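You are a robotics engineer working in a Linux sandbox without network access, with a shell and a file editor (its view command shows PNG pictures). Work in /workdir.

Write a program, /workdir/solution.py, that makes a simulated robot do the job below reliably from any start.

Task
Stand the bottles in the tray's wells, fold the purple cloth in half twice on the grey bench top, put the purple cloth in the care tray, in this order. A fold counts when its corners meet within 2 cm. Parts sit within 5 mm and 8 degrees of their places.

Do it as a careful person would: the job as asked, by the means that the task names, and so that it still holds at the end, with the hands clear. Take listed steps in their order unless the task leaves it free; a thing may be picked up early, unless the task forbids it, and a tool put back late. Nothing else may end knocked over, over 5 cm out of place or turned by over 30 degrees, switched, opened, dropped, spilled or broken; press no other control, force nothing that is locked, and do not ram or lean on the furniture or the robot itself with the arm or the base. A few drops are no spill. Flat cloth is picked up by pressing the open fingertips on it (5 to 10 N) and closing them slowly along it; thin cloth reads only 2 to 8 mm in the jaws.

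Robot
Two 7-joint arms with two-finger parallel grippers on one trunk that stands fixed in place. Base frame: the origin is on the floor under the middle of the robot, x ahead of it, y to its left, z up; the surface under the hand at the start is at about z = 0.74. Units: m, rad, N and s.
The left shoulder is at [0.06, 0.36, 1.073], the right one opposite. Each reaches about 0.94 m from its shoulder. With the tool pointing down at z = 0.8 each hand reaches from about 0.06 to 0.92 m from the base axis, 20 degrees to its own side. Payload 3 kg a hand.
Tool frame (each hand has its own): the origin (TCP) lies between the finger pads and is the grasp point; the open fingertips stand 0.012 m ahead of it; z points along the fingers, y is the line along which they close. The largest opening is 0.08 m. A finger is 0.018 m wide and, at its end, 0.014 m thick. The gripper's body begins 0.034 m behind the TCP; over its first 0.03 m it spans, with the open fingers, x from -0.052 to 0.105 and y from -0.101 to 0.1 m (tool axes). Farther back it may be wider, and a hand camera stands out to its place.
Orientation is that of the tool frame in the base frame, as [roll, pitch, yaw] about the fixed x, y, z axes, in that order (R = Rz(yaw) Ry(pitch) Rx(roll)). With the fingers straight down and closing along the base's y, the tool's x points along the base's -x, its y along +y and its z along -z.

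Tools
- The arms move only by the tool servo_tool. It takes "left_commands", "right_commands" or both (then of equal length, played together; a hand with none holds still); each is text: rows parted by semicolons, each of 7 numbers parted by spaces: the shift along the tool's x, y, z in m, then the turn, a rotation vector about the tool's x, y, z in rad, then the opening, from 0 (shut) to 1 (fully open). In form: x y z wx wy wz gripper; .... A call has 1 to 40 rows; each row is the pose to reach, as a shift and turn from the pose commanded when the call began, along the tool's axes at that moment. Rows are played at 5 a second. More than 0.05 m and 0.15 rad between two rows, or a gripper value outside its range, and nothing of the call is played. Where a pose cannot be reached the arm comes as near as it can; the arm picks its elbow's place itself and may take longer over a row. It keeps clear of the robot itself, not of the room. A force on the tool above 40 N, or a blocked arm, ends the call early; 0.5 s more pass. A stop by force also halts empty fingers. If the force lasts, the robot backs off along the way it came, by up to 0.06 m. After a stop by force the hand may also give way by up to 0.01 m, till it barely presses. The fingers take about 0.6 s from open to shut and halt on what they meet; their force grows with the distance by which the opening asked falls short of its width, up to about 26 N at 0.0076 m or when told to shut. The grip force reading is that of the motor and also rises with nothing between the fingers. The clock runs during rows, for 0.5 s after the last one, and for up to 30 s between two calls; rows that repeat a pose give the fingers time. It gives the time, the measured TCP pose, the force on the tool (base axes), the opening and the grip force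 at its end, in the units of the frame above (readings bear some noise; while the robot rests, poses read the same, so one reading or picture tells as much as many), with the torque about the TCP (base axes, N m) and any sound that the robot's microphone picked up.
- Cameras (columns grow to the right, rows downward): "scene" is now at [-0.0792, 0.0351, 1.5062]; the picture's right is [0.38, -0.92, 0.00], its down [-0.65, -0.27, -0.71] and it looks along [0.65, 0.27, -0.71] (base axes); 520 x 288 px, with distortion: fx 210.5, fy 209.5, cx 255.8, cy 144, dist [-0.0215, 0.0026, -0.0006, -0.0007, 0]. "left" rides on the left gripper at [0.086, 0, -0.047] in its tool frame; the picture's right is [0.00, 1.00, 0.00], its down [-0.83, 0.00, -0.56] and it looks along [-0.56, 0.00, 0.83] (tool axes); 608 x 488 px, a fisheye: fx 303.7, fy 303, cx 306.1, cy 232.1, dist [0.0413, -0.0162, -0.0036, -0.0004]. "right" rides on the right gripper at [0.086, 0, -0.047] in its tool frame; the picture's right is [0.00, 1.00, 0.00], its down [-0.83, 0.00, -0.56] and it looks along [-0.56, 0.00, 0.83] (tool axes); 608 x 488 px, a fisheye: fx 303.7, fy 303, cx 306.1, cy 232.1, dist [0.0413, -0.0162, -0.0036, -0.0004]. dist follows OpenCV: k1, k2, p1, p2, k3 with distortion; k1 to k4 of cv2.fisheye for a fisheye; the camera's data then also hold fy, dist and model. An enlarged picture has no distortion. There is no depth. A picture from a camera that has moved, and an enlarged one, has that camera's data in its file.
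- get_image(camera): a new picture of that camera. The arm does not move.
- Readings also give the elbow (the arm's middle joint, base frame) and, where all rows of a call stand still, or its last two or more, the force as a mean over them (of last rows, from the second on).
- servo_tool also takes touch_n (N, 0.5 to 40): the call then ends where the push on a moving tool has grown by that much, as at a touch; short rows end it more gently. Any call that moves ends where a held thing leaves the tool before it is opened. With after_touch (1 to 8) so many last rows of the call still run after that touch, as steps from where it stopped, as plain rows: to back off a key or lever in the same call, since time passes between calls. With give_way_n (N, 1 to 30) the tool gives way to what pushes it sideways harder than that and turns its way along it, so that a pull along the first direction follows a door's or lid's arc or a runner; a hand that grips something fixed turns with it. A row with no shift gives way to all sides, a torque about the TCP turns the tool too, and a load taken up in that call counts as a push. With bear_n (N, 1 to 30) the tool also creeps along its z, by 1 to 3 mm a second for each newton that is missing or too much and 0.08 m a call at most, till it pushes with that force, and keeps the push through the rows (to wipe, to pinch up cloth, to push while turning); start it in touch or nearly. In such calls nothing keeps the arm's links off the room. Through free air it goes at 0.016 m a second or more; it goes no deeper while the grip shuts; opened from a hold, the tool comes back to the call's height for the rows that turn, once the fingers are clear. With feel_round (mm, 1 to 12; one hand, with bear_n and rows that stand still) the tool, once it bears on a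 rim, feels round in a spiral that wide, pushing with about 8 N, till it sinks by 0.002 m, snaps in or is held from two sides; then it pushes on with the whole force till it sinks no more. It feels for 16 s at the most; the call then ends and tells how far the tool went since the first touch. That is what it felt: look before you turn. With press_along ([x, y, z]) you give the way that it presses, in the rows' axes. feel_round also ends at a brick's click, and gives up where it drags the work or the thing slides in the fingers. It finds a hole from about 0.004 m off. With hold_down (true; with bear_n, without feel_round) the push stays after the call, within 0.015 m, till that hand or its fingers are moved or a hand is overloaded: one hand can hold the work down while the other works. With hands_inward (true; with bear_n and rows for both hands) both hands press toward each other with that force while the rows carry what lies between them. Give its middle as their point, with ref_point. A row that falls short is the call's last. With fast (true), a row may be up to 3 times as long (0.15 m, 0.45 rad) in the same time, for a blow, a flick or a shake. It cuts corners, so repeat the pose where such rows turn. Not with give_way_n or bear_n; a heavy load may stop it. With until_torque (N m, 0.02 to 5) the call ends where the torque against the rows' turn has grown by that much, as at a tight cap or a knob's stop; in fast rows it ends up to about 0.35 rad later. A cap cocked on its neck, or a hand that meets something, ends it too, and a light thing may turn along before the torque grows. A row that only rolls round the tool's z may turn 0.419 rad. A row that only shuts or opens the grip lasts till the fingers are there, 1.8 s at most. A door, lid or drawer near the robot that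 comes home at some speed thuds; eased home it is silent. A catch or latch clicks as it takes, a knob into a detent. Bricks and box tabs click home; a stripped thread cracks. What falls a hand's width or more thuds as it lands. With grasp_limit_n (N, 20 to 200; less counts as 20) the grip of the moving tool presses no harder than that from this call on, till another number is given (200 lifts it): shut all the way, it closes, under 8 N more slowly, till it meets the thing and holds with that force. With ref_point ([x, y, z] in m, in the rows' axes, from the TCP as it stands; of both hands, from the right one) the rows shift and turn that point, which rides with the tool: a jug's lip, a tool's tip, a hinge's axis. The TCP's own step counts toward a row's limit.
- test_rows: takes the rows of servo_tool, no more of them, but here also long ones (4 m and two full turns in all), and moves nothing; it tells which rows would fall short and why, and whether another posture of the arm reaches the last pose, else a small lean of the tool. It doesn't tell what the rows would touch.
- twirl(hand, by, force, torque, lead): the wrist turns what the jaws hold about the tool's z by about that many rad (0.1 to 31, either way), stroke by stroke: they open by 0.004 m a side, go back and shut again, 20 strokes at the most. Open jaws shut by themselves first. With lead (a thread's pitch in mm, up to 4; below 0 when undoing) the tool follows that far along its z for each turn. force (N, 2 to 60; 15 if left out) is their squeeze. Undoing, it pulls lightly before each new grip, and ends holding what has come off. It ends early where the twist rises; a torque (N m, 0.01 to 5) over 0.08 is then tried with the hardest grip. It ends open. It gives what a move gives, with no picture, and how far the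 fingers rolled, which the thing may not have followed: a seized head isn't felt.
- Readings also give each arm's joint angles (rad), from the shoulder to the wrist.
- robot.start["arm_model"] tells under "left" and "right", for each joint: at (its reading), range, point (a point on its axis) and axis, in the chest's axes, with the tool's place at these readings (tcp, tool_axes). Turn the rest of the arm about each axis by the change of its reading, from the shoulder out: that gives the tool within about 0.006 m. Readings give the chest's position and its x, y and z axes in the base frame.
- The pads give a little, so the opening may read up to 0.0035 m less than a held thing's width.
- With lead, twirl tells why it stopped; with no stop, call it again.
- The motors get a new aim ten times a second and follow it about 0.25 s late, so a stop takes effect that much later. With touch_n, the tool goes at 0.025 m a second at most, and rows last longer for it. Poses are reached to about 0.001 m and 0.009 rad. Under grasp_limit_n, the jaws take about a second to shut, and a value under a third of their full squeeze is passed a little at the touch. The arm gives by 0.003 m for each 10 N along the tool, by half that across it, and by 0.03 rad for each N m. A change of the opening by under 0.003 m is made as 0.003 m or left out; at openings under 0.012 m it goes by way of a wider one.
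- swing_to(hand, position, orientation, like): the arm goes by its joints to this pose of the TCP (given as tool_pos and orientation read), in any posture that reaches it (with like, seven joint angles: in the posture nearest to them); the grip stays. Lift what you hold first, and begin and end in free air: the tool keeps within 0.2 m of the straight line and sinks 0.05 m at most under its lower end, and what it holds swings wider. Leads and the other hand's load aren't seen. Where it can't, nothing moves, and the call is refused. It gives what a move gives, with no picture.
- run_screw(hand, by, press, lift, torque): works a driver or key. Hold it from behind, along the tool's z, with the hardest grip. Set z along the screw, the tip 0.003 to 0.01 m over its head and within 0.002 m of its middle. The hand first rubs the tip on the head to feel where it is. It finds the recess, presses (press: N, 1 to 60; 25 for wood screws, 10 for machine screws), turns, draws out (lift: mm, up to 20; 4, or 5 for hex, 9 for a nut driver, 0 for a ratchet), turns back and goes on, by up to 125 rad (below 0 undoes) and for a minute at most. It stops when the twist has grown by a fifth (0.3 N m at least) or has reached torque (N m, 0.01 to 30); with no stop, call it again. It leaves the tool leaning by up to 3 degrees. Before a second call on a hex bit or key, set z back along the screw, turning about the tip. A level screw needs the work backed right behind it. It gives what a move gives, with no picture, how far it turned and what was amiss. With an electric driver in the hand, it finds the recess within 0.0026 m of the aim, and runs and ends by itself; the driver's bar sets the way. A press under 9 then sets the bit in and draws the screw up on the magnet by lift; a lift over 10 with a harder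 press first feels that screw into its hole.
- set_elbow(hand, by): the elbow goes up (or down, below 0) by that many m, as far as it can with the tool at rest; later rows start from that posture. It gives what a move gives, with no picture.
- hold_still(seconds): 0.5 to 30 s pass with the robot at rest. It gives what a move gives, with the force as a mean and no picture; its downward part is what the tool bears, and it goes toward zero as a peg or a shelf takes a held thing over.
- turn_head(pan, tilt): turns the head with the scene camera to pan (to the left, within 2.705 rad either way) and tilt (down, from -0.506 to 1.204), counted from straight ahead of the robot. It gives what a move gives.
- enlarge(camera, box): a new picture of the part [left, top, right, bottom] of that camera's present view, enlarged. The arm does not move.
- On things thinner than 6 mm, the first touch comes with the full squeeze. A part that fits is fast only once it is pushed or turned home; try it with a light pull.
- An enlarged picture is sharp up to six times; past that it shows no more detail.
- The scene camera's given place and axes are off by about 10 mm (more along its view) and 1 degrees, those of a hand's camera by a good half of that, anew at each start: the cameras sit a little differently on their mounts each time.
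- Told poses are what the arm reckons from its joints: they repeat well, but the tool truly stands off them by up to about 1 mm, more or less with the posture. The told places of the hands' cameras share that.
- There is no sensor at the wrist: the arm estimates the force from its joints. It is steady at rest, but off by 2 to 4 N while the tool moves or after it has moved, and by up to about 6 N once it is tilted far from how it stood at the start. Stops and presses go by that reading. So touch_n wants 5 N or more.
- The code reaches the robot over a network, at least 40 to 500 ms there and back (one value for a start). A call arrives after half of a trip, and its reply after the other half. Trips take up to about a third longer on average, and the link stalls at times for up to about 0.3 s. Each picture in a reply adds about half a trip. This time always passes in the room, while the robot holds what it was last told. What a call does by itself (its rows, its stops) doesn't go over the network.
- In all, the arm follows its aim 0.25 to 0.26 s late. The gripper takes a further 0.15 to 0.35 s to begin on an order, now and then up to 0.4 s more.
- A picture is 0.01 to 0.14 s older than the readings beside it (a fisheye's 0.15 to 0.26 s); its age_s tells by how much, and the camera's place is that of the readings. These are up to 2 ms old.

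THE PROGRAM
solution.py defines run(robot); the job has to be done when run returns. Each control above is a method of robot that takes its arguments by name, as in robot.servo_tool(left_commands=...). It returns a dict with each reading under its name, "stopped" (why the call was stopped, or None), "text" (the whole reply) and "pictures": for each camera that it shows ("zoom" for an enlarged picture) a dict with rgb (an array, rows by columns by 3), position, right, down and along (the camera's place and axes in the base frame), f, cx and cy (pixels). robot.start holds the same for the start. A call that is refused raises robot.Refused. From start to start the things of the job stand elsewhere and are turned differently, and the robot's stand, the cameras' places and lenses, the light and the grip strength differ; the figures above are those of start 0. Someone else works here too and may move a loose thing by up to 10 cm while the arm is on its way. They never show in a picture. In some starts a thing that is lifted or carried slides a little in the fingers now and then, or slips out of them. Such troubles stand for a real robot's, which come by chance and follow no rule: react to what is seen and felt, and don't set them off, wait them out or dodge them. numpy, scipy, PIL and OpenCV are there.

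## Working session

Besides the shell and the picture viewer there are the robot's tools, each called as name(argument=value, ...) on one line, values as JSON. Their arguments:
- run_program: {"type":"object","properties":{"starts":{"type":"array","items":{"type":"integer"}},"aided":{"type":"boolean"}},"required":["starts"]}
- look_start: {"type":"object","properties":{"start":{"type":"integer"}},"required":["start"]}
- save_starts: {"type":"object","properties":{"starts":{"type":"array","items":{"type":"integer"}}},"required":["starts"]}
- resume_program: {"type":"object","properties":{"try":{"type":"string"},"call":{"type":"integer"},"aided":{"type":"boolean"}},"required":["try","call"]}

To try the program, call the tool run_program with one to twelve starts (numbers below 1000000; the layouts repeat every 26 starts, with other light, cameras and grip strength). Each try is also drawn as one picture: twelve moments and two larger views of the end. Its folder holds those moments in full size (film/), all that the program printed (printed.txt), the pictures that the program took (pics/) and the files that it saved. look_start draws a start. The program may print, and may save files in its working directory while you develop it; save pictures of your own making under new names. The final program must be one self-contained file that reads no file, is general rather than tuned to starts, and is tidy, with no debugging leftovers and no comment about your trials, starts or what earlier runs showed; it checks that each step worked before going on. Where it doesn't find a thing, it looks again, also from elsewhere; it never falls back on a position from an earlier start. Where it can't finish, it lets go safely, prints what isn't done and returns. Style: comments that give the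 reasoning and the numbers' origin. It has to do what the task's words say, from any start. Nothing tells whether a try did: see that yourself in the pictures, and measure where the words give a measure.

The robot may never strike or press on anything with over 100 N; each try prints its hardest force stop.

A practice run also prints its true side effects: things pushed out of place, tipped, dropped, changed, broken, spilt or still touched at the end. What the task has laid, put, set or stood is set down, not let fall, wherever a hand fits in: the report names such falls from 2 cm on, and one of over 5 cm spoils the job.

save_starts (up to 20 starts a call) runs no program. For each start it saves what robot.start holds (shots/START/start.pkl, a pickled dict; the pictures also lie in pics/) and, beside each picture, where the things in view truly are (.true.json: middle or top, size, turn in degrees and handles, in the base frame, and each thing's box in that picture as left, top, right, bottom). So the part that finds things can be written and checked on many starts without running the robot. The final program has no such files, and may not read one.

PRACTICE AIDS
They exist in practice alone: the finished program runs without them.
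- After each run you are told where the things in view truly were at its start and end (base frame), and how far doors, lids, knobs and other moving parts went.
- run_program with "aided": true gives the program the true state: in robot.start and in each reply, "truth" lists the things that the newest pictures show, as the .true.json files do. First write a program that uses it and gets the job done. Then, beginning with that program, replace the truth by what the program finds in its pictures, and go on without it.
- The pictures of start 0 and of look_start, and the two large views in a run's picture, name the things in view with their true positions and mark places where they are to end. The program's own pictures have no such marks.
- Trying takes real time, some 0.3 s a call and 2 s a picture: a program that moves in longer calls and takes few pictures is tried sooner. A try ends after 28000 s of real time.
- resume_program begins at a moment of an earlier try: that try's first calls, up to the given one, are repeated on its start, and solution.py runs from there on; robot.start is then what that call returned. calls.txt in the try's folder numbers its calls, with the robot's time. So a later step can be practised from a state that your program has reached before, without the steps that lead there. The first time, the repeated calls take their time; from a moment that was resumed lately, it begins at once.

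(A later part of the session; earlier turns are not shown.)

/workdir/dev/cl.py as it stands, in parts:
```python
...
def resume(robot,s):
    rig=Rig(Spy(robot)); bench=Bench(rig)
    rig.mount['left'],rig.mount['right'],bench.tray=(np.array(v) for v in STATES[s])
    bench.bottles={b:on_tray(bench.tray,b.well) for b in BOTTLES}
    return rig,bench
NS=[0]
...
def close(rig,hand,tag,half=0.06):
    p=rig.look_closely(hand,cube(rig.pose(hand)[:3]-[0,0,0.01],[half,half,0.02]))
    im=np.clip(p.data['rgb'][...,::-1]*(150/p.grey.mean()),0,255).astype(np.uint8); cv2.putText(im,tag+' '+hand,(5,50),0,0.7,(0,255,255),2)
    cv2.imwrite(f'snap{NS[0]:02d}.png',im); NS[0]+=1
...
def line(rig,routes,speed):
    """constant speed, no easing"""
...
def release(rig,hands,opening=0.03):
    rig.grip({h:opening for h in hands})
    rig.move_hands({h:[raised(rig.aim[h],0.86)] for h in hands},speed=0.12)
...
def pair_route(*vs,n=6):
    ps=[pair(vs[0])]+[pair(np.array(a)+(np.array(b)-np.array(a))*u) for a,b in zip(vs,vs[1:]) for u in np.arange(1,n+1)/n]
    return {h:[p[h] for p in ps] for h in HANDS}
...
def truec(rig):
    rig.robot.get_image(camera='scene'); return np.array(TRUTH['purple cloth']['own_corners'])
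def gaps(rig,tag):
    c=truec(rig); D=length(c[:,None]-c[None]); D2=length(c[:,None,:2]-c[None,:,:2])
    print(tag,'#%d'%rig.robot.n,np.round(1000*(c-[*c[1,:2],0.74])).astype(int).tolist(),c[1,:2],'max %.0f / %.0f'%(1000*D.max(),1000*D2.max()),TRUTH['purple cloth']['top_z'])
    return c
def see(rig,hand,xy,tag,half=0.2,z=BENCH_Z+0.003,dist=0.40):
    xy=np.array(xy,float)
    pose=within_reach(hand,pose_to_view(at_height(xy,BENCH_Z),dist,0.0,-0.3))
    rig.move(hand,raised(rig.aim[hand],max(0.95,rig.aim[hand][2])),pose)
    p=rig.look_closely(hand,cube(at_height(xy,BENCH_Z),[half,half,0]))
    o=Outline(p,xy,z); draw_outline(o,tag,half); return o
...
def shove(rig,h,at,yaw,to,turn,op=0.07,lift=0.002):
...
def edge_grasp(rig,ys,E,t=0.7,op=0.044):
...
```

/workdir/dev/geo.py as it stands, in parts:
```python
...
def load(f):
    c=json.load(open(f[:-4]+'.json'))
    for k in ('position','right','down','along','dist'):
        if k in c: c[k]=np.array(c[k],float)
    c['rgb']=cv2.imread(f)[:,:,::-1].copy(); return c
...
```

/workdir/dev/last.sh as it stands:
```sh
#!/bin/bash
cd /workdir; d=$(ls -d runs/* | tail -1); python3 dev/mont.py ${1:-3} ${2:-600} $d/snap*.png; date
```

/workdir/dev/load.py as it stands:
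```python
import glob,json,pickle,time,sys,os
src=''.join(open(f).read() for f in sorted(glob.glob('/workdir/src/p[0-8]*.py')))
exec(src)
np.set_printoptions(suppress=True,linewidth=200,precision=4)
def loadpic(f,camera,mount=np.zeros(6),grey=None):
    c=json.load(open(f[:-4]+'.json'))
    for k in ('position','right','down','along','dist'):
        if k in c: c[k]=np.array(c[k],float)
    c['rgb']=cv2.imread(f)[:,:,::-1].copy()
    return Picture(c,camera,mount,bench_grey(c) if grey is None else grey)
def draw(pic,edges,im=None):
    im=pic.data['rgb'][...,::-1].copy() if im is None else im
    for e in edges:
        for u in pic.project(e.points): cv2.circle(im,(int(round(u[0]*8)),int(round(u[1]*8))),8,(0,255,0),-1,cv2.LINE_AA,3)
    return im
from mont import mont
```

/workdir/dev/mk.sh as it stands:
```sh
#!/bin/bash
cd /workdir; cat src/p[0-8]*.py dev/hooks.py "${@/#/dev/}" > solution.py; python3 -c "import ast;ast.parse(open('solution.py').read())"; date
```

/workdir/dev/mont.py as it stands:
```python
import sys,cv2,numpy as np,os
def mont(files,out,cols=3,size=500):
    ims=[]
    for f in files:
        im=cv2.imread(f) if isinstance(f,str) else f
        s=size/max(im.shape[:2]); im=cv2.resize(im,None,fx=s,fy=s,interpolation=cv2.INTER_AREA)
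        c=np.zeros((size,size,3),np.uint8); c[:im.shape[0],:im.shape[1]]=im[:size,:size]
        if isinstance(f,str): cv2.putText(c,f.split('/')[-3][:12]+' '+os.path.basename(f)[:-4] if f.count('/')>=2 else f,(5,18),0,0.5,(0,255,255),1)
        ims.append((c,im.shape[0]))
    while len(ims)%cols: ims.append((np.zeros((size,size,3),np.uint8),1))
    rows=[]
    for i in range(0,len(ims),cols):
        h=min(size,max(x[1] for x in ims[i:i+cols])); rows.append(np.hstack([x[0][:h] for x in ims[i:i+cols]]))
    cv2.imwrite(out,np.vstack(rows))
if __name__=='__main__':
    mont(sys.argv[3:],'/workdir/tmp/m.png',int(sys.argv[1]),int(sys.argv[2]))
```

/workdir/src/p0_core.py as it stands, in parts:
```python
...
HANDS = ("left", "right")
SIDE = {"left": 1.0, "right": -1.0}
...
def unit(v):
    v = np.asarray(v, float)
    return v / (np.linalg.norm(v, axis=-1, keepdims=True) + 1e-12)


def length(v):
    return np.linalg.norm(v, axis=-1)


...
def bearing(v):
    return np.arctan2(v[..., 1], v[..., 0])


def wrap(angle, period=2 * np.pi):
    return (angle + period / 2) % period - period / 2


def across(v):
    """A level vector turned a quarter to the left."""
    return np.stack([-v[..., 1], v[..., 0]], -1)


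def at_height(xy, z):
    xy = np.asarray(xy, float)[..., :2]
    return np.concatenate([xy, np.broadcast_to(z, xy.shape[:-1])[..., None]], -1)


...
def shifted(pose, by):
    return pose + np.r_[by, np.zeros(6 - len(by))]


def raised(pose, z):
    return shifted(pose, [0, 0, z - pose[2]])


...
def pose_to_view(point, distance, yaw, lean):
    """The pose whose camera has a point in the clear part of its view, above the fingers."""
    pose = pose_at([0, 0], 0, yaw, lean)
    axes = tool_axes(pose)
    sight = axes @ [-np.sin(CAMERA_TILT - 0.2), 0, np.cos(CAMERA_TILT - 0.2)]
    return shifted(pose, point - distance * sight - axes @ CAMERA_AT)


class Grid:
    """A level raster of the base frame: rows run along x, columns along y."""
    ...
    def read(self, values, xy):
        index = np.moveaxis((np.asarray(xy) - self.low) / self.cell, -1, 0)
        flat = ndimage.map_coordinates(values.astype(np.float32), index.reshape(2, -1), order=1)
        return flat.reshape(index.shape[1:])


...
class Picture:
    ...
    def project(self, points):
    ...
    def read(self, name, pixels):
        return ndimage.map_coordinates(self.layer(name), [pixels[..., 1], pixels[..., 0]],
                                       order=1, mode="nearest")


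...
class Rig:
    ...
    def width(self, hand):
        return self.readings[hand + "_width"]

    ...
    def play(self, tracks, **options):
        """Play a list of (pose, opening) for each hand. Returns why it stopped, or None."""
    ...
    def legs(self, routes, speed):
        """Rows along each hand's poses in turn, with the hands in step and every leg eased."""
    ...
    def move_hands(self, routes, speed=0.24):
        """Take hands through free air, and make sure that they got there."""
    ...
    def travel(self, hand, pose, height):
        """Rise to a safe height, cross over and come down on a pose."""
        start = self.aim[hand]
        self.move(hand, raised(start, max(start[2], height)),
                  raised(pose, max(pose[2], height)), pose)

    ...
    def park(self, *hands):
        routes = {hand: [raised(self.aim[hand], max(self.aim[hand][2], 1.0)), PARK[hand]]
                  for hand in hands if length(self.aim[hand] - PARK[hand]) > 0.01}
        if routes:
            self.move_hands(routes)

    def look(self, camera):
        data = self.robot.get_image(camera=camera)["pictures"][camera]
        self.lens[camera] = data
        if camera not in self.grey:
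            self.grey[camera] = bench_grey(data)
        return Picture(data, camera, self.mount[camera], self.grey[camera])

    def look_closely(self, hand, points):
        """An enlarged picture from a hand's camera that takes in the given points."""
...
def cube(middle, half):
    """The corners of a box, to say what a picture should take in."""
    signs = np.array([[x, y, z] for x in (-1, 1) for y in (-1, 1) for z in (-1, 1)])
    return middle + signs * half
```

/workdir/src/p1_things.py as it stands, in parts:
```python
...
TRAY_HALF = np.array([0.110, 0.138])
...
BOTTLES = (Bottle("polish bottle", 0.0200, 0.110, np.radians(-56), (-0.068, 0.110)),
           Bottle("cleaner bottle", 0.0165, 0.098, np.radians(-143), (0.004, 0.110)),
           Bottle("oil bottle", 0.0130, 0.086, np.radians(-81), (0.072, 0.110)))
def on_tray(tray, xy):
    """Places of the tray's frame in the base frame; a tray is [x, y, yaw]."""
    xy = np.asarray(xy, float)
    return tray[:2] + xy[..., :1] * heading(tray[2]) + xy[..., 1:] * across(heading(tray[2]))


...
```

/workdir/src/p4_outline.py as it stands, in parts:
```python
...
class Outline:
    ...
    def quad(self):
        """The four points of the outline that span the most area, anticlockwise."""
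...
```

resume_program(try="032_start1", call=214, aided=true)

```text
start 1: the program ran to its end; ended at 547 s after 50 calls; force stops 0; side effects: none; picture: runs/034_start1/film.png
truly, at the start (base frame, m): care tray middle [0.689, 0.408, 0.755], turned 97.0 degrees; polish bottle middle [0.607, -0.142, 0.795], turned 56.0 degrees; cleaner bottle middle [0.737, -0.103, 0.789], turned 100.0 degrees; oil bottle middle [0.544, 0.225, 0.783], turned 33.0 degrees; purple cloth middle [0.702, 0.105, 0.758], its own corners [[0.623, 0.108, 0.741], [0.658, 0.025, 0.744], [0.735, 0.132, 0.77], [0.624, 0.167, 0.741]], 24% lying open; grey bench top top [0.749, -0.467, 0.74], turned -90.0 degrees; tray top [0.717, 0.412, 0.745], turned 97.0 degrees; red plug middle [0.531, -0.225, 0.746], turned -90.0 degrees; red lead middle [0.631, -0.245, 0.743]; red plug middle [0.531, -0.265, 0.746], turned -90.0 degrees; yellow plug middle [0.531, -0.31, 0.746], turned -90.0 degrees; yellow lead middle [0.63, -0.33, 0.743]; yellow plug middle [0.531, -0.35, 0.746], turned -90.0 degrees; tape tray middle [0.27, 0.624, 0.757], turned 0.0 degrees; orange plug middle [0.53, -0.461, 0.746], turned -180.0 degrees; orange plug middle [0.49, -0.461, 0.746], turned 180.0 degrees
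truly, at the end (base frame, m): care tray middle [0.689, 0.408, 0.755], turned 97.0 degrees; polish bottle middle [0.589, 0.327, 0.8], turned 49.0 degrees; cleaner bottle middle [0.579, 0.399, 0.794], turned 70.0 degrees; oil bottle middle [0.572, 0.467, 0.788], turned -8.0 degrees; purple cloth middle [0.746, 0.388, 0.752], its own corners [[0.819, 0.332, 0.753], [0.802, 0.341, 0.757], [0.824, 0.337, 0.746], [0.821, 0.344, 0.753]], 25% lying open; tray top [0.717, 0.412, 0.745], turned 97.0 degrees; orange plug middle [0.49, -0.461, 0.746], turned 180.0 degrees; orange plug middle [0.53, -0.461, 0.746], turned -180.0 degrees; yellow plug middle [0.531, -0.35, 0.746], turned -90.0 degrees; orange lead middle [0.51, -0.56, 0.743]; yellow plug middle [0.531, -0.31, 0.746], turned -90.0 degrees; red plug middle [0.531, -0.265, 0.746], turned -90.0 degrees; modular synthesizer middle [0.67, -0.535, 0.772], turned -90.0 degrees; yellow lead middle [0.63, -0.33, 0.743]; red plug middle [0.531, -0.225, 0.746], turned -90.0 degrees
start #5 [[7, 7, 17], [0, 0, 17], [8, 4, 1], [1, 5, 11]] [0.649 0.065] max 18 / 10 0.774
patted #12 [[8, 9, 10], [0, 0, 8], [8, 5, 1], [-2, 5, 5]] [0.649 0.065] max 12 / 12 0.774
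2.304999976563731
turned #19 [[-12, 1, 10], [0, 0, 9], [-9, 3, 1], [-3, -4, 6]] [0.442 0.001] max 12 / 12 0.774
at edge #26 [[-12, 0, 10], [0, 0, 9], [-9, 3, 1], [-2, -4, 6]] [ 0.388 -0.003] max 12 / 12 0.774
[ 0.3772 -0.002 ]
grasped #31 [[-7, -7, 38], [0, 0, 24], [-6, -6, 28], [-4, -13, 26]] [0.39  0.005] max 17 / 14 0.778
0.0038
up #34 [[3, -7, 254], [0, 0, 239], [-2, -6, 247], [-1, -13, 244]] [0.496 0.005] max 17 / 13 0.994
[ 0.7865 -0.6175] 0.9052018366025516
there #36 [[5, 7, 255], [0, 0, 239], [8, 6, 247], [11, 12, 244]] [0.624 0.474] max 18 / 16 0.995
there t=524 #38 [[0.629, 0.481, 0.995], [0.624, 0.474, 0.979], [0.632, 0.48, 0.987], [0.635, 0.486, 0.984]] 0.08 0.995 w 0.0034 0.0799
down #40 [[4, 6, 53], [0, 0, 36], [7, 6, 44], [10, 11, 41]] [0.774 0.358] max 18 / 15 0.793
free #43 [[18, -8, 13], [0, 0, 19], [23, -3, 6], [20, 4, 13]] [0.801 0.34 ] max 27 / 23 0.784
patted #48 [[17, -9, 13], [0, 0, 17], [22, -4, 6], [19, 3, 13]] [0.802 0.341] max 25 / 22 0.784
```

```bash
cd /workdir && dev/last.sh 3 450
```

```text
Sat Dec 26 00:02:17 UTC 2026
```

View /workdir/tmp/m.png

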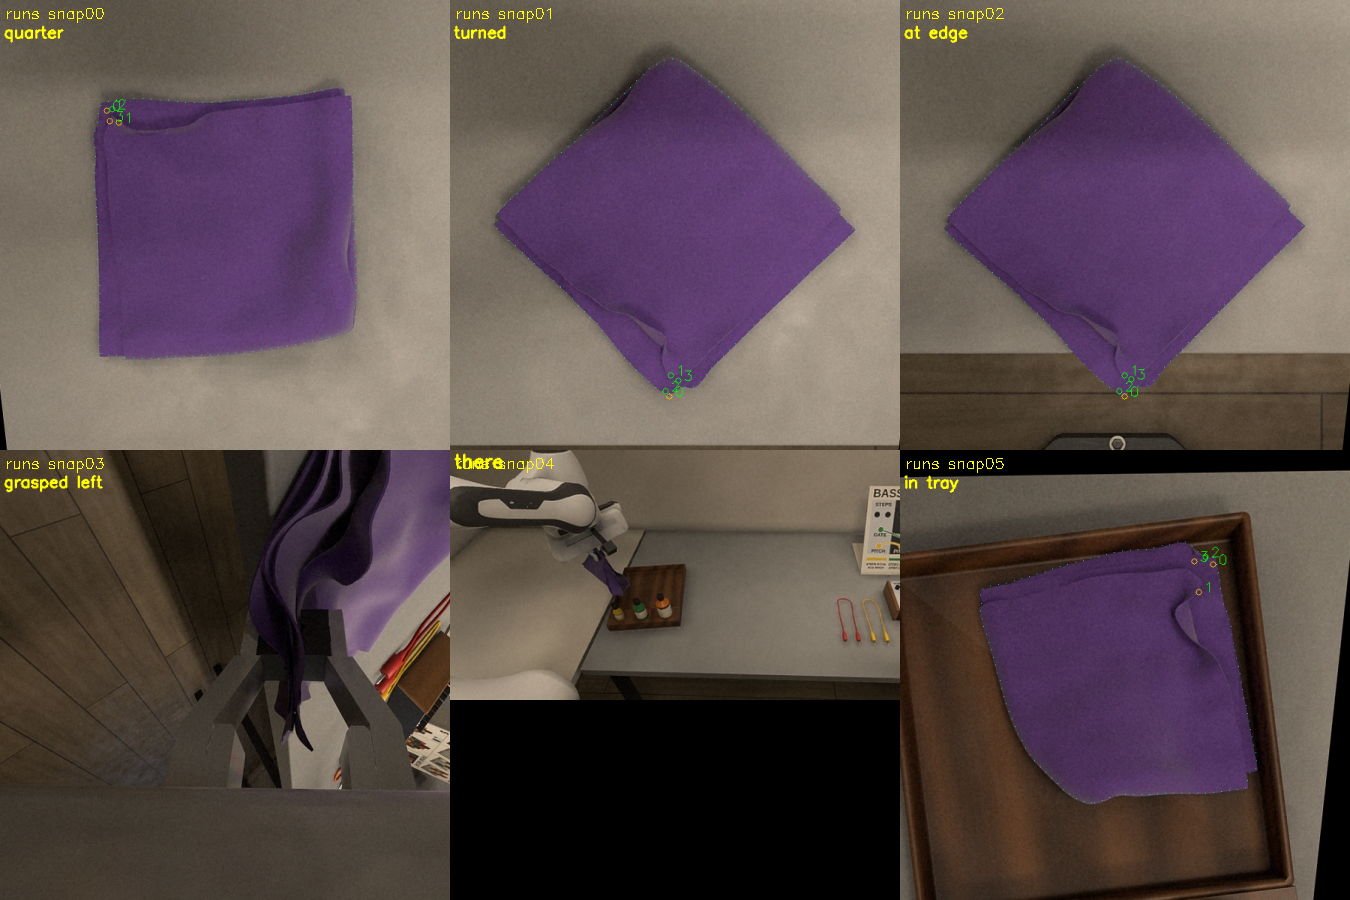

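```bash
cd /workdir && cat > dev/e6.py <<'E'
def run(robot):
    rig,bench=resume(robot,1); E=0.405; h='left'
    for k in HANDS: rig.look(k)
    c=gaps(rig,'start')
    K=c[:,:2].mean(0)+[0.005,-0.03]
    rig.opening[h]=0.08
    for yaw,lean,d in ((np.pi,0.25,0.11),(np.pi*1.3,0.25,0.11),(np.pi*0.7,0.25,0.11)):
        pose=pose_to_view(at_height(K,0.75),d+0.03,yaw-2*np.pi,lean); pose[2]=max(pose[2],0.80)
        try: rig.travel(h,pose,0.88)
        except Setback as e: print(e)
        p=rig.look_closely(h,cube(at_height(K,0.75),[0.04,0.04,0.01]))
        im=np.clip(p.data['rgb'][...,::-1]*(260/p.grey.mean()),0,255).astype(np.uint8)
        for i,q in enumerate(p.project(c)): cv2.putText(im,str(i),(int(q[0]),int(q[1])),0,0.5,(0,255,0),1); cv2.circle(im,(int(q[0]),int(q[1])),2,(0,255,0),-1)
        cv2.imwrite(f'snap{NS[0]:02d}.png',im); NS[0]+=1
E
dev/mk.sh cl.py e6.py
```

```text
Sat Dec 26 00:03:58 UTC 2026
```

resume_program(try="034_start1", call=226, aided=true)

```text
start 1: the program ran to its end; ended at 484 s after 9 calls; force stops 0; side effects: none; picture: runs/035_start1/film.png
truly, at the start (base frame, m): care tray middle [0.689, 0.408, 0.755], turned 97.0 degrees; polish bottle middle [0.607, -0.142, 0.795], turned 56.0 degrees; cleaner bottle middle [0.737, -0.103, 0.789], turned 100.0 degrees; oil bottle middle [0.544, 0.225, 0.783], turned 33.0 degrees; purple cloth middle [0.702, 0.105, 0.758], its own corners [[0.623, 0.108, 0.741], [0.658, 0.025, 0.744], [0.735, 0.132, 0.77], [0.624, 0.167, 0.741]], 24% lying open; grey bench top top [0.749, -0.467, 0.74], turned -90.0 degrees; tray top [0.717, 0.412, 0.745], turned 97.0 degrees; red plug middle [0.531, -0.225, 0.746], turned -90.0 degrees; red lead middle [0.631, -0.245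, 0.743]; red plug middle [0.531, -0.265, 0.746], turned -90.0 degrees; yellow plug middle [0.531, -0.31, 0.746], turned -90.0 degrees; yellow lead middle [0.63, -0.33, 0.743]; yellow plug middle [0.531, -0.35, 0.746], turned -90.0 degrees; tape tray middle [0.27, 0.624, 0.757], turned 0.0 degrees; orange plug middle [0.53, -0.461, 0.746], turned -180.0 degrees; orange plug middle [0.49, -0.461, 0.746], turned 180.0 degrees
truly, at the end (base frame, m): care tray middle [0.689, 0.408, 0.755], turned 97.0 degrees; polish bottle middle [0.589, 0.327, 0.8], turned 49.0 degrees; cleaner bottle middle [0.579, 0.399, 0.794], turned 70.0 degrees; oil bottle middle [0.572, 0.467, 0.788], turned -8.0 degrees; purple cloth middle [0.589, 0.002, 0.745], its own corners [[0.657, 0.074, 0.75], [0.649, 0.065, 0.748], [0.657, 0.07, 0.741], [0.647, 0.07, 0.745]], 25% lying open; tray top [0.717, 0.412, 0.745], turned 97.0 degrees; red lead middle [0.631, -0.245, 0.743]; red plug middle [0.531, -0.225, 0.746], turned -90.0 degrees; red plug middle [0.531, -0.265, 0.746], turned -90.0 degrees; orange plug middle [0.49, -0.461, 0.746], turned 180.0 degrees; orange plug middle [0.53, -0.461, 0.746], turned -180.0 degrees; yellow plug middle [0.531, -0.35, 0.746], turned -90.0 degrees; orange lead middle [0.51, -0.56, 0.743]; yellow plug middle [0.531, -0.31, 0.746], turned -90.0 degrees; yellow lead middle [0.63, -0.33, 0.743]; modular synthesizer middle [0.67, -0.535, 0.772], turned -90.0 degrees
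start #3 [[8, 9, 10], [0, 0, 8], [8, 5, 1], [-2, 5, 5]] [0.649 0.065] max 12 / 12 0.774
```

```bash
cd /workdir && dev/last.sh 3 600
```

```text
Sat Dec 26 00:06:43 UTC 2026
```

View /workdir/tmp/m.png

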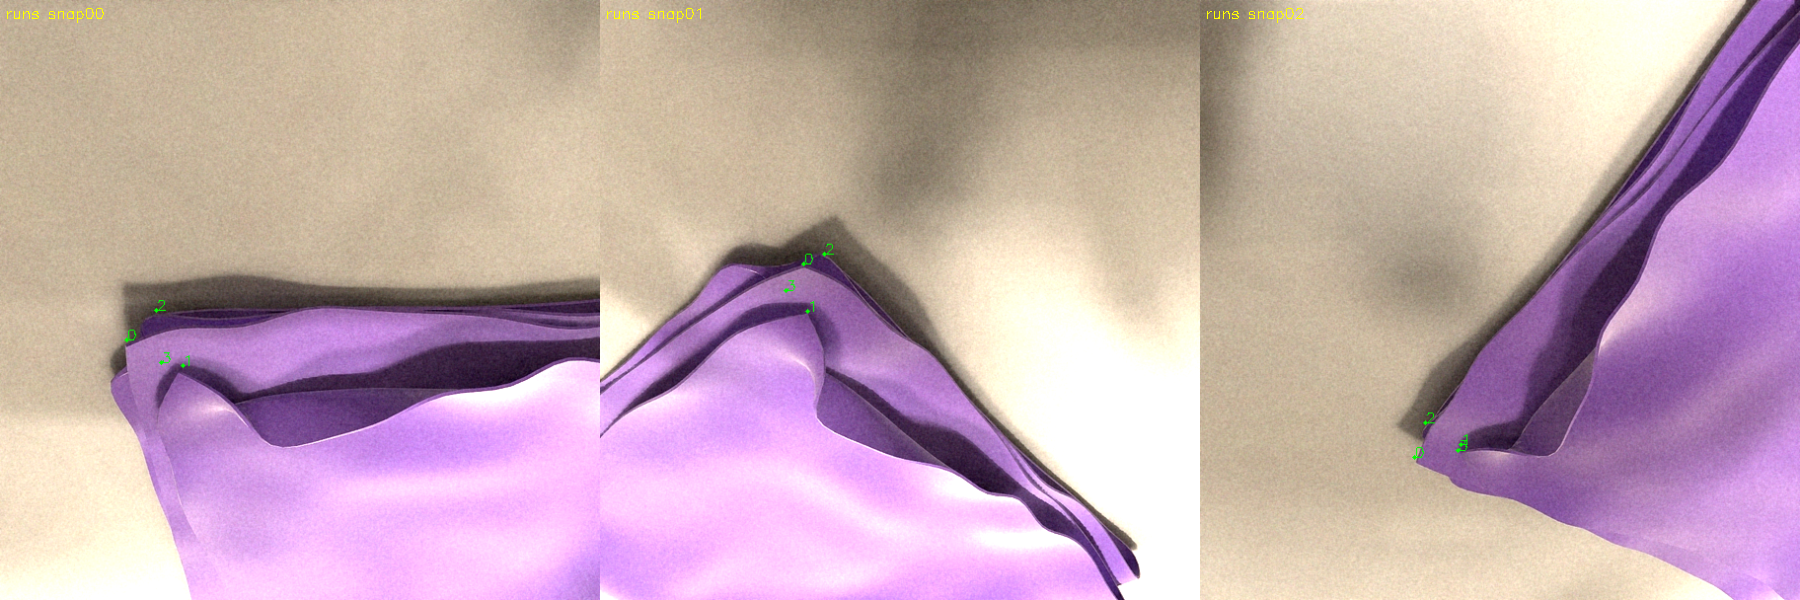

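```bash
cd /workdir && cat > dev/room.py <<'E'
exec(open('/workdir/dev/load.py').read())
for s in range(26):
    T=[t for f in glob.glob(f'/workdir/shots/{s}/pics/*.true.json') for t in json.load(open(f))['things']]
    N={t['name']:t for t in T}
    red=[t for t in T if t['name']=='red plug']; rp=max(red,key=lambda t:t['centre'][1])['centre']
    E=N['grey bench top']['top'][0]-N['grey bench top']['size'][1]/2 if 'grey bench top' in N else rp[0]-0.126
    t=N['care tray']; tray=np.r_[t['centre'][:2],np.radians(t['yaw'])]
    P=on_tray(tray,Grid(-TRAY_HALF,TRAY_HALF+0.001,0.005).xy.reshape(-1,2))
    W=on_tray(tray,[b.well for b in BOTTLES])
    m=P[P[:,0]<E+0.30]; w=W[W[:,0]<E+0.40]
    print(s,'E %.3f'%E,'lead',rp[:2],'tray y>%.3f'%(m[:,1].min() if len(m) else 9),'all %.3f'%P[:,1].min(),'well',W[W[:,1].argmin()].round(3),'tray',t['centre'][:2],t['yaw'],'cloth',N['purple cloth']['centre'][:2])
E
python3 dev/room.py
cat > dev/e6.py <<'E'
def slide2(rig,P,Q,op=0.02):
    hs=list(P)
    for h in hs: rig.opening[h]=op
    rig.move_hands({h:[raised(rig.aim[h],max(0.88,rig.aim[h][2])),raised(P[h],0.88),raised(P[h],0.766)] for h in hs})
    for h in hs: rig.play({h:[(raised(P[h],z),op) for z in np.arange(0.762,0.7504,-0.0015)]},touch_n=5)
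def run(robot):
    rig,bench=resume(robot,1); E=0.405
    for h in HANDS: rig.look(h)
    rig.park('right')
    c=truec(rig)[:,:2]; m=c.mean(0); turn=np.pi/2-bearing(c[0]-c[1])+np.pi; turn=wrap(turn); print(turn)
    shove(rig,'left',m,0.0,[0.63,0.02],turn,op=0.08)
    o=see(rig,'left',[0.62,0.02],'turned',0.22); q=o.quad(); gaps(rig,'turned')
    near=q[np.argsort(q[:,0])[:2]]; near=near[np.argsort(near[:,1])]; turn=np.pi/2-bearing(near[1]-near[0])
    n=-across(unit(near[1]-near[0]))
    shove(rig,'left',near.mean(0)+0.06*n,-turn,[E-0.02+0.06,0.0],turn,op=0.08)
    o=see(rig,'left',[0.54,0.0],'at edge',0.2); q=o.quad(); c=gaps(rig,'at edge'); print(q)
    near=q[np.argsort(q[:,0])[:2]]
    edge_grasp(rig,{'left':near[:,1].max()-0.013,'right':near[:,1].min()+0.013},E)
    c=gaps(rig,'grasped'); print(rig.width('left'),rig.width('right'))
    assert rig.width('left')>0.0003 and rig.width('right')>0.0003
    rig.move_hands({h:[shifted(rig.aim[h],[-0.005,0,0.02]),shifted(rig.aim[h],[0.03,0,0.09])] for h in HANDS},0.12)
    close(rig,'left','slack',0.07)
    for f in (5,5):
        s=length(rig.aim['left'][:2]-rig.aim['right'][:2])
        rig.play(rig.legs({h:[shifted(rig.aim[h],[0,SIDE[h]*0.02,0])] for h in HANDS},0.03),touch_n=f)
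        print(rig.readings['stopped'],rig.readings['left_force'],length(rig.pose('left')[:2]-rig.pose('right')[:2]),rig.width('left'),rig.width('right'))
        gaps(rig,'taut')
    close(rig,'left','taut',0.07)
    rig.move_hands({h:[shifted(rig.aim[h],[0,-SIDE[h]*0.005,0])] for h in HANDS},0.05)
    y=(rig.aim['left'][1]+rig.aim['right'][1])/2; s=rig.aim['left'][1]-rig.aim['right'][1]
    x1=c[2:,0].mean()-0.015
    line(rig,pair_route([E+0.11,y,0.86,0,s,0,0.25],[x1-0.07,y,0.83,0,s,0,0],[x1-0.025,y,0.785,0,s,0,0],n=1),0.1)
    c=gaps(rig,'hover'); close(rig,'left','hover',0.07)
    x1=c[2:,0].mean()-0.02; dy=c[2:,1].mean()-c[:2,1].mean()
    line(rig,pair_route([x1,y+dy,0.764,0,s,0,0],n=1),0.05)
    c=gaps(rig,'down'); print(rig.pose('left'))
    release(rig,HANDS,0.04)
    c=gaps(rig,'free')
    rig.park('right')
    o=see(rig,'left',[0.59,0.0],'strip',0.18)
E
dev/mk.sh cl.py e6.py
```

```text
0 E 0.355 lead [0.481, -0.125] tray y>0.335 all 0.335 well [0.566 0.38 ] tray [0.67, 0.457] 95.0 cloth [0.588, 0.246]
1 E 0.405 lead [0.531, -0.225] tray y>0.282 all 0.282 well [0.588 0.327] tray [0.689, 0.408] 97.0 cloth [0.702, 0.105]
2 E 0.305 lead [0.431, -0.225] tray y>0.263 all 0.251 well [0.622 0.297] tray [0.577, 0.421] -127.0 cloth [0.554, 0.091]
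3 E 0.355 lead [0.481, -0.225] tray y>0.208 all 0.196 well [0.633 0.251] tray [0.746, 0.313] 87.0 cloth [0.55, 0.069]
4 E 0.355 lead [0.481, -0.125] tray y>0.305 all 0.305 well [0.456 0.507] tray [0.582, 0.48] 46.0 cloth [0.604, 0.191]
5 E 0.355 lead [0.481, -0.225] tray y>0.282 all 0.279 well [0.757 0.307] tray [0.691, 0.418] 179.0 cloth [0.642, 0.095]
6 E 0.455 lead [0.581, -0.175] tray y>0.296 all 0.262 well [0.795 0.305] tray [0.784, 0.434] 153.0 cloth [0.728, 0.154]
7 E 0.405 lead [0.531, -0.225] tray y>0.212 all 0.212 well [0.61  0.262] tray [0.669, 0.377] 121.0 cloth [0.624, 0.105]
8 E 0.305 lead [0.431, -0.225] tray y>0.267 all 0.256 well [0.686 0.506] tray [0.601, 0.406] -7.0 cloth [0.601, 0.074]
9 E 0.405 lead [0.531, -0.225] tray y>0.246 all 0.246 well [0.466 0.275] tray [0.534, 0.387] -178.0 cloth [0.658, 0.113]
10 E 0.405 lead [0.531, -0.225] tray y>0.336 all 0.335 well [0.686 0.364] tray [0.622, 0.476] 178.0 cloth [0.621, 0.142]
11 E 0.355 lead [0.481, -0.225] tray y>0.204 all 0.204 well [0.548 0.254] tray [0.597, 0.374] 126.0 cloth [0.626, 0.109]
12 E 0.405 lead [0.531, -0.225] tray y>0.205 all 0.205 well [0.733 0.397] tray [0.603, 0.379] -49.0 cloth [0.654, 0.091]
13 E 0.355 lead [0.481, -0.225] tray y>0.247 all 0.237 well [0.514 0.301] tray [0.63, 0.359] 85.0 cloth [0.606, 0.112]
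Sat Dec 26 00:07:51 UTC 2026Traceback (most recent call last):
  File "/workdir/dev/room.py", line 5, in <module>
    red=[t for t in T if t['name']=='red plug']; rp=max(red,key=lambda t:t['centre'][1])['centre']
                                                    ~~~^^^^^^^^^^^^^^^^^^^^^^^^^^^^^^^^^
ValueError: max() iterable argument is empty
```

resume_program(try="015_start1", call=156, aided=true)

```text
start 1: the program ran to its end; ended at 399 s after 41 calls; force stops 0; side effects: none; picture: runs/036_start1/film.png
truly, at the start (base frame, m): care tray middle [0.689, 0.408, 0.755], turned 97.0 degrees; polish bottle middle [0.607, -0.142, 0.795], turned 56.0 degrees; cleaner bottle middle [0.737, -0.103, 0.789], turned 100.0 degrees; oil bottle middle [0.544, 0.225, 0.783], turned 33.0 degrees; purple cloth middle [0.702, 0.105, 0.758], its own corners [[0.623, 0.108, 0.741], [0.658, 0.025, 0.744], [0.735, 0.132, 0.77], [0.624, 0.167, 0.741]], 24% lying open; grey bench top top [0.749, -0.467, 0.74], turned -90.0 degrees; tray top [0.717, 0.412, 0.745], turned 97.0 degrees; red plug middle [0.531, -0.225, 0.746], turned -90.0 degrees; red lead middle [0.631, -0.245, 0.743]; red plug middle [0.531, -0.265, 0.746], turned -90.0 degrees; yellow plug middle [0.531, -0.31, 0.746], turned -90.0 degrees; yellow lead middle [0.63, -0.33, 0.743]; yellow plug middle [0.531, -0.35, 0.746], turned -90.0 degrees; tape tray middle [0.27, 0.624, 0.757], turned 0.0 degrees; orange plug middle [0.53, -0.461, 0.746], turned -180.0 degrees; orange plug middle [0.49, -0.461, 0.746], turned 180.0 degrees
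truly, at the end (base frame, m): care tray middle [0.689, 0.408, 0.755], turned 97.0 degrees; polish bottle middle [0.589, 0.327, 0.8], turned 49.0 degrees; cleaner bottle middle [0.579, 0.399, 0.794], turned 70.0 degrees; oil bottle middle [0.572, 0.467, 0.788], turned -8.0 degrees; purple cloth middle [0.594, 0.045, 0.743], its own corners [[0.65, -0.111, 0.741], [0.669, 0.172, 0.748], [0.651, 0.192, 0.754], [0.677, -0.086, 0.741]], 51% lying open; tray top [0.717, 0.412, 0.745], turned 97.0 degrees; orange plug middle [0.49, -0.461, 0.746], turned 180.0 degrees; orange plug middle [0.53, -0.461, 0.746], turned -180.0 degrees; yellow plug middle [0.531, -0.35, 0.746], turned -90.0 degrees; orange lead middle [0.51, -0.56, 0.743]; yellow plug middle [0.531, -0.31, 0.746], turned -90.0 degrees; red plug middle [0.531, -0.225, 0.746], turned -90.0 degrees; red lead middle [0.631, -0.245, 0.743]; red plug middle [0.531, -0.265, 0.746], turned -90.0 degrees; modular synthesizer middle [0.67, -0.535, 0.772], turned -90.0 degrees; yellow lead middle [0.63, -0.33, 0.743]
-1.4960295889535065
turned #10 [[73, -185, 3], [0, 0, 5], [253, 137, 13], [351, -124, 1]] [0.448 0.057] max 372 / 372 0.766
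at edge #17 [[30, -209, 3], [0, 0, -6], [279, 74, 13], [317, -203, 1]] [0.384 0.097] max 377 / 377 0.761
[[ 0.4159 -0.1103]
 [ 0.6998 -0.1034]
 [ 0.6625  0.1725]
 [ 0.3904  0.1003]]
grasped #22 [[15, -208, 5], [0, 0, 22], [261, 77, 13], [300, -200, 1]] [0.388 0.096] max 377 / 376 0.762
0.0024 0.0017
None [-1.3, 1.0, -0.1] 0.224400089126542 0.0024 0.0017
taut #26 [[16, -247, 94], [0, 0, 112], [229, 54, 13], [263, -222, 1]] [0.417 0.115] max 378 / 369 0.852
stopped in row 5 (left hand): the force on the tool changed by as much as was asked; the commanded pose now lies on the row's line, as far along as the tool got [-0.8, -3.1, -1.1] 0.2622023073887795 0.0024 0.0017
taut #28 [[15, -286, 94], [0, 0, 112], [222, 31, 13], [259, -243, 1]] [0.418 0.135] max 387 / 379 0.852
hover #32 [[1, -276, 33], [0, 0, 56], [12, 37, 13], [49, -238, 1]] [0.628 0.13 ] max 314 / 313 0.796
down #35 [[2, -275, 12], [0, 0, 36], [14, 26, 14], [41, -253, 1]] [0.637 0.167] max 301 / 301 0.776
[ 0.6376  0.1592  0.7636 -1.5746 -0.002  -0.0006]
free #38 [[-19, -283, 1], [0, 0, 8], [-18, 20, 14], [8, -258, 1]] [0.669 0.172] max 303 / 303 0.754
```

```bash
cd /workdir && dev/last.sh 3 450
```

```text
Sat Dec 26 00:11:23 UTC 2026
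```

View /workdir/tmp/m.png

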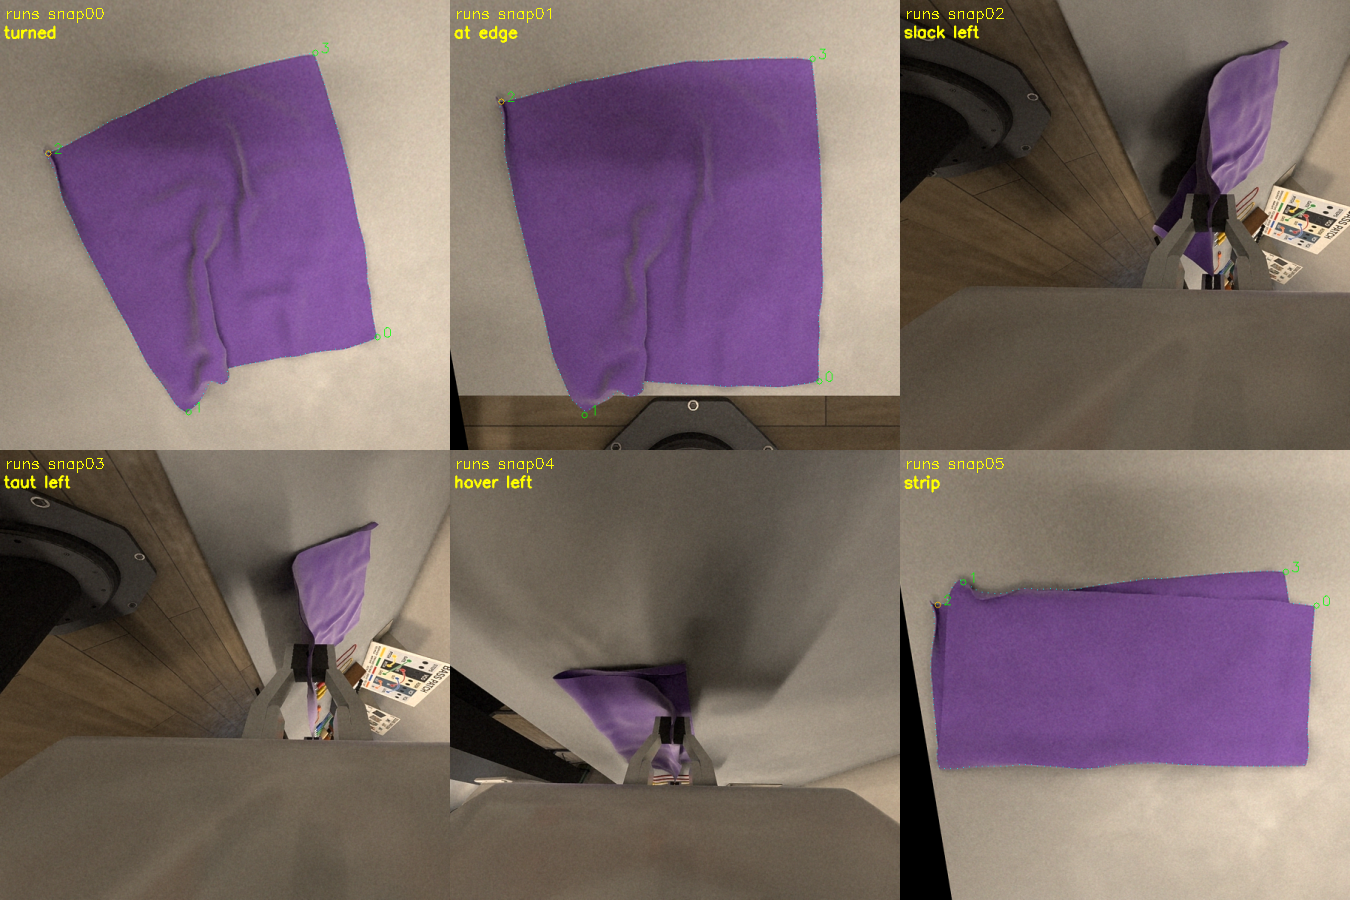

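```bash
cd /workdir && python3 dev/mont.py 6 300 runs/008_start*/bare.png; cat runs/008_start*/printed.txt | cut -c1-200; ls runs/008_start3/pics | tail -4; grep -c . runs/008_start*/calls.txt
```

```text
oil bottle stopped in row 6 (left hand): the held thing left the tool; the commanded pose is now the measured one
oil bottle the oil bottle is nowhere to be seen
oil bottle the oil bottle is nowhere to be seen
oil bottle the oil bottle is nowhere to be seen
oil bottle the oil bottle is nowhere to be seen
state {'left': [-0.0002, 0.0096, -0.0005, -0.0008, 0.0012, -0.0042], 'right': [0.0038, 0.0022, -0.0031, 0.0007, 0.0057, -0.0065]} [0.6701, 0.4558, 1.659] 119
state {'left': [0.0036, -0.0064, -0.0043, -0.0115, -0.0102, -0.0076], 'right': [0.0043, -0.0, 0.0035, -0.0005, 0.0002, -0.0093]} [0.6899, 0.4086, 1.6906] 84
polish bottle stopped in row 7 (right hand): the held thing left the tool; the commanded pose is now the measured one
oil bottle stopped in row 5 (right hand): the held thing left the tool; the commanded pose is now the measured one
oil bottle stopped in row 4 (right hand): the held thing left the tool; the commanded pose is now the measured one
state {'left': [0.004, 0.0015, 0.0112, 0.0033, -0.0002, -0.0032], 'right': [-0.0026, 0.0018, -0.0013, -0.007, -0.0024, -0.0086]} [0.5963, 0.3746, 2.2043] 143
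polish bottle the polish bottle is nowhere to be seen
polish bottle the polish bottle is nowhere to be seen
polish bottle the polish bottle is nowhere to be seen
polish bottle the polish bottle is nowhere to be seen
polish bottle the polish bottle is nowhere to be seen
oil bottle the tray is not where it was seen
oil bottle the oil bottle is not where it was seen
state {'left': [-0.0026, -0.0013, 0.0051, 0.006, -0.003, 0.004], 'right': [0.0027, 0.0021, 0.0069, -0.0002, 0.0012, -0.0066]} [0.7269, 0.6123, 3.3134] 152
cleaner bottle the tray is not where it was seen
cleaner bottle the cleaner bottle is nowhere to be seen
cleaner bottle the cleaner bottle is nowhere to be seen
cleaner bottle the cleaner bottle is nowhere to be seen
cleaner bottle the cleaner bottle is nowhere to be seen
oil bottle the tray is not where it was seen
oil bottle the oil bottle is nowhere to be seen
oil bottle the oil bottle is nowhere to be seen
oil bottle the oil bottle is nowhere to be seen
state {'left': [-0.0016, 0.0017, 0.0045, -0.0043, 0.0116, -0.0049], 'right': [0.003, 0.0084, -0.0118, -0.004, -0.0086, -0.0061]} [0.6772, 0.4359, 3.9568] 176
oil bottle stopped in row 9 (left hand): the held thing left the tool; the commanded pose is now the measured one
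oil bottle the oil bottle is nowhere to be seen
oil bottle the oil bottle is nowhere to be seen
oil bottle the oil bottle is nowhere to be seen
oil bottle the oil bottle is nowhere to be seen
state {'left': [-0.0024, 0.0025, -0.0098, 0.0086, 0.0088, 0.0074], 'right': [-0.0034, 0.009, 0.0116, 0.0086, -0.004, -0.0056]} [0.7455, 0.3129, 1.5203] 118
141_left.json
141_left.png
142_right.json
142_right.png
runs/008_start0/calls.txt:119
runs/008_start1/calls.txt:84
runs/008_start11/calls.txt:143
runs/008_start17/calls.txt:152
runs/008_start21/calls.txt:176
runs/008_start3/calls.txt:118
```

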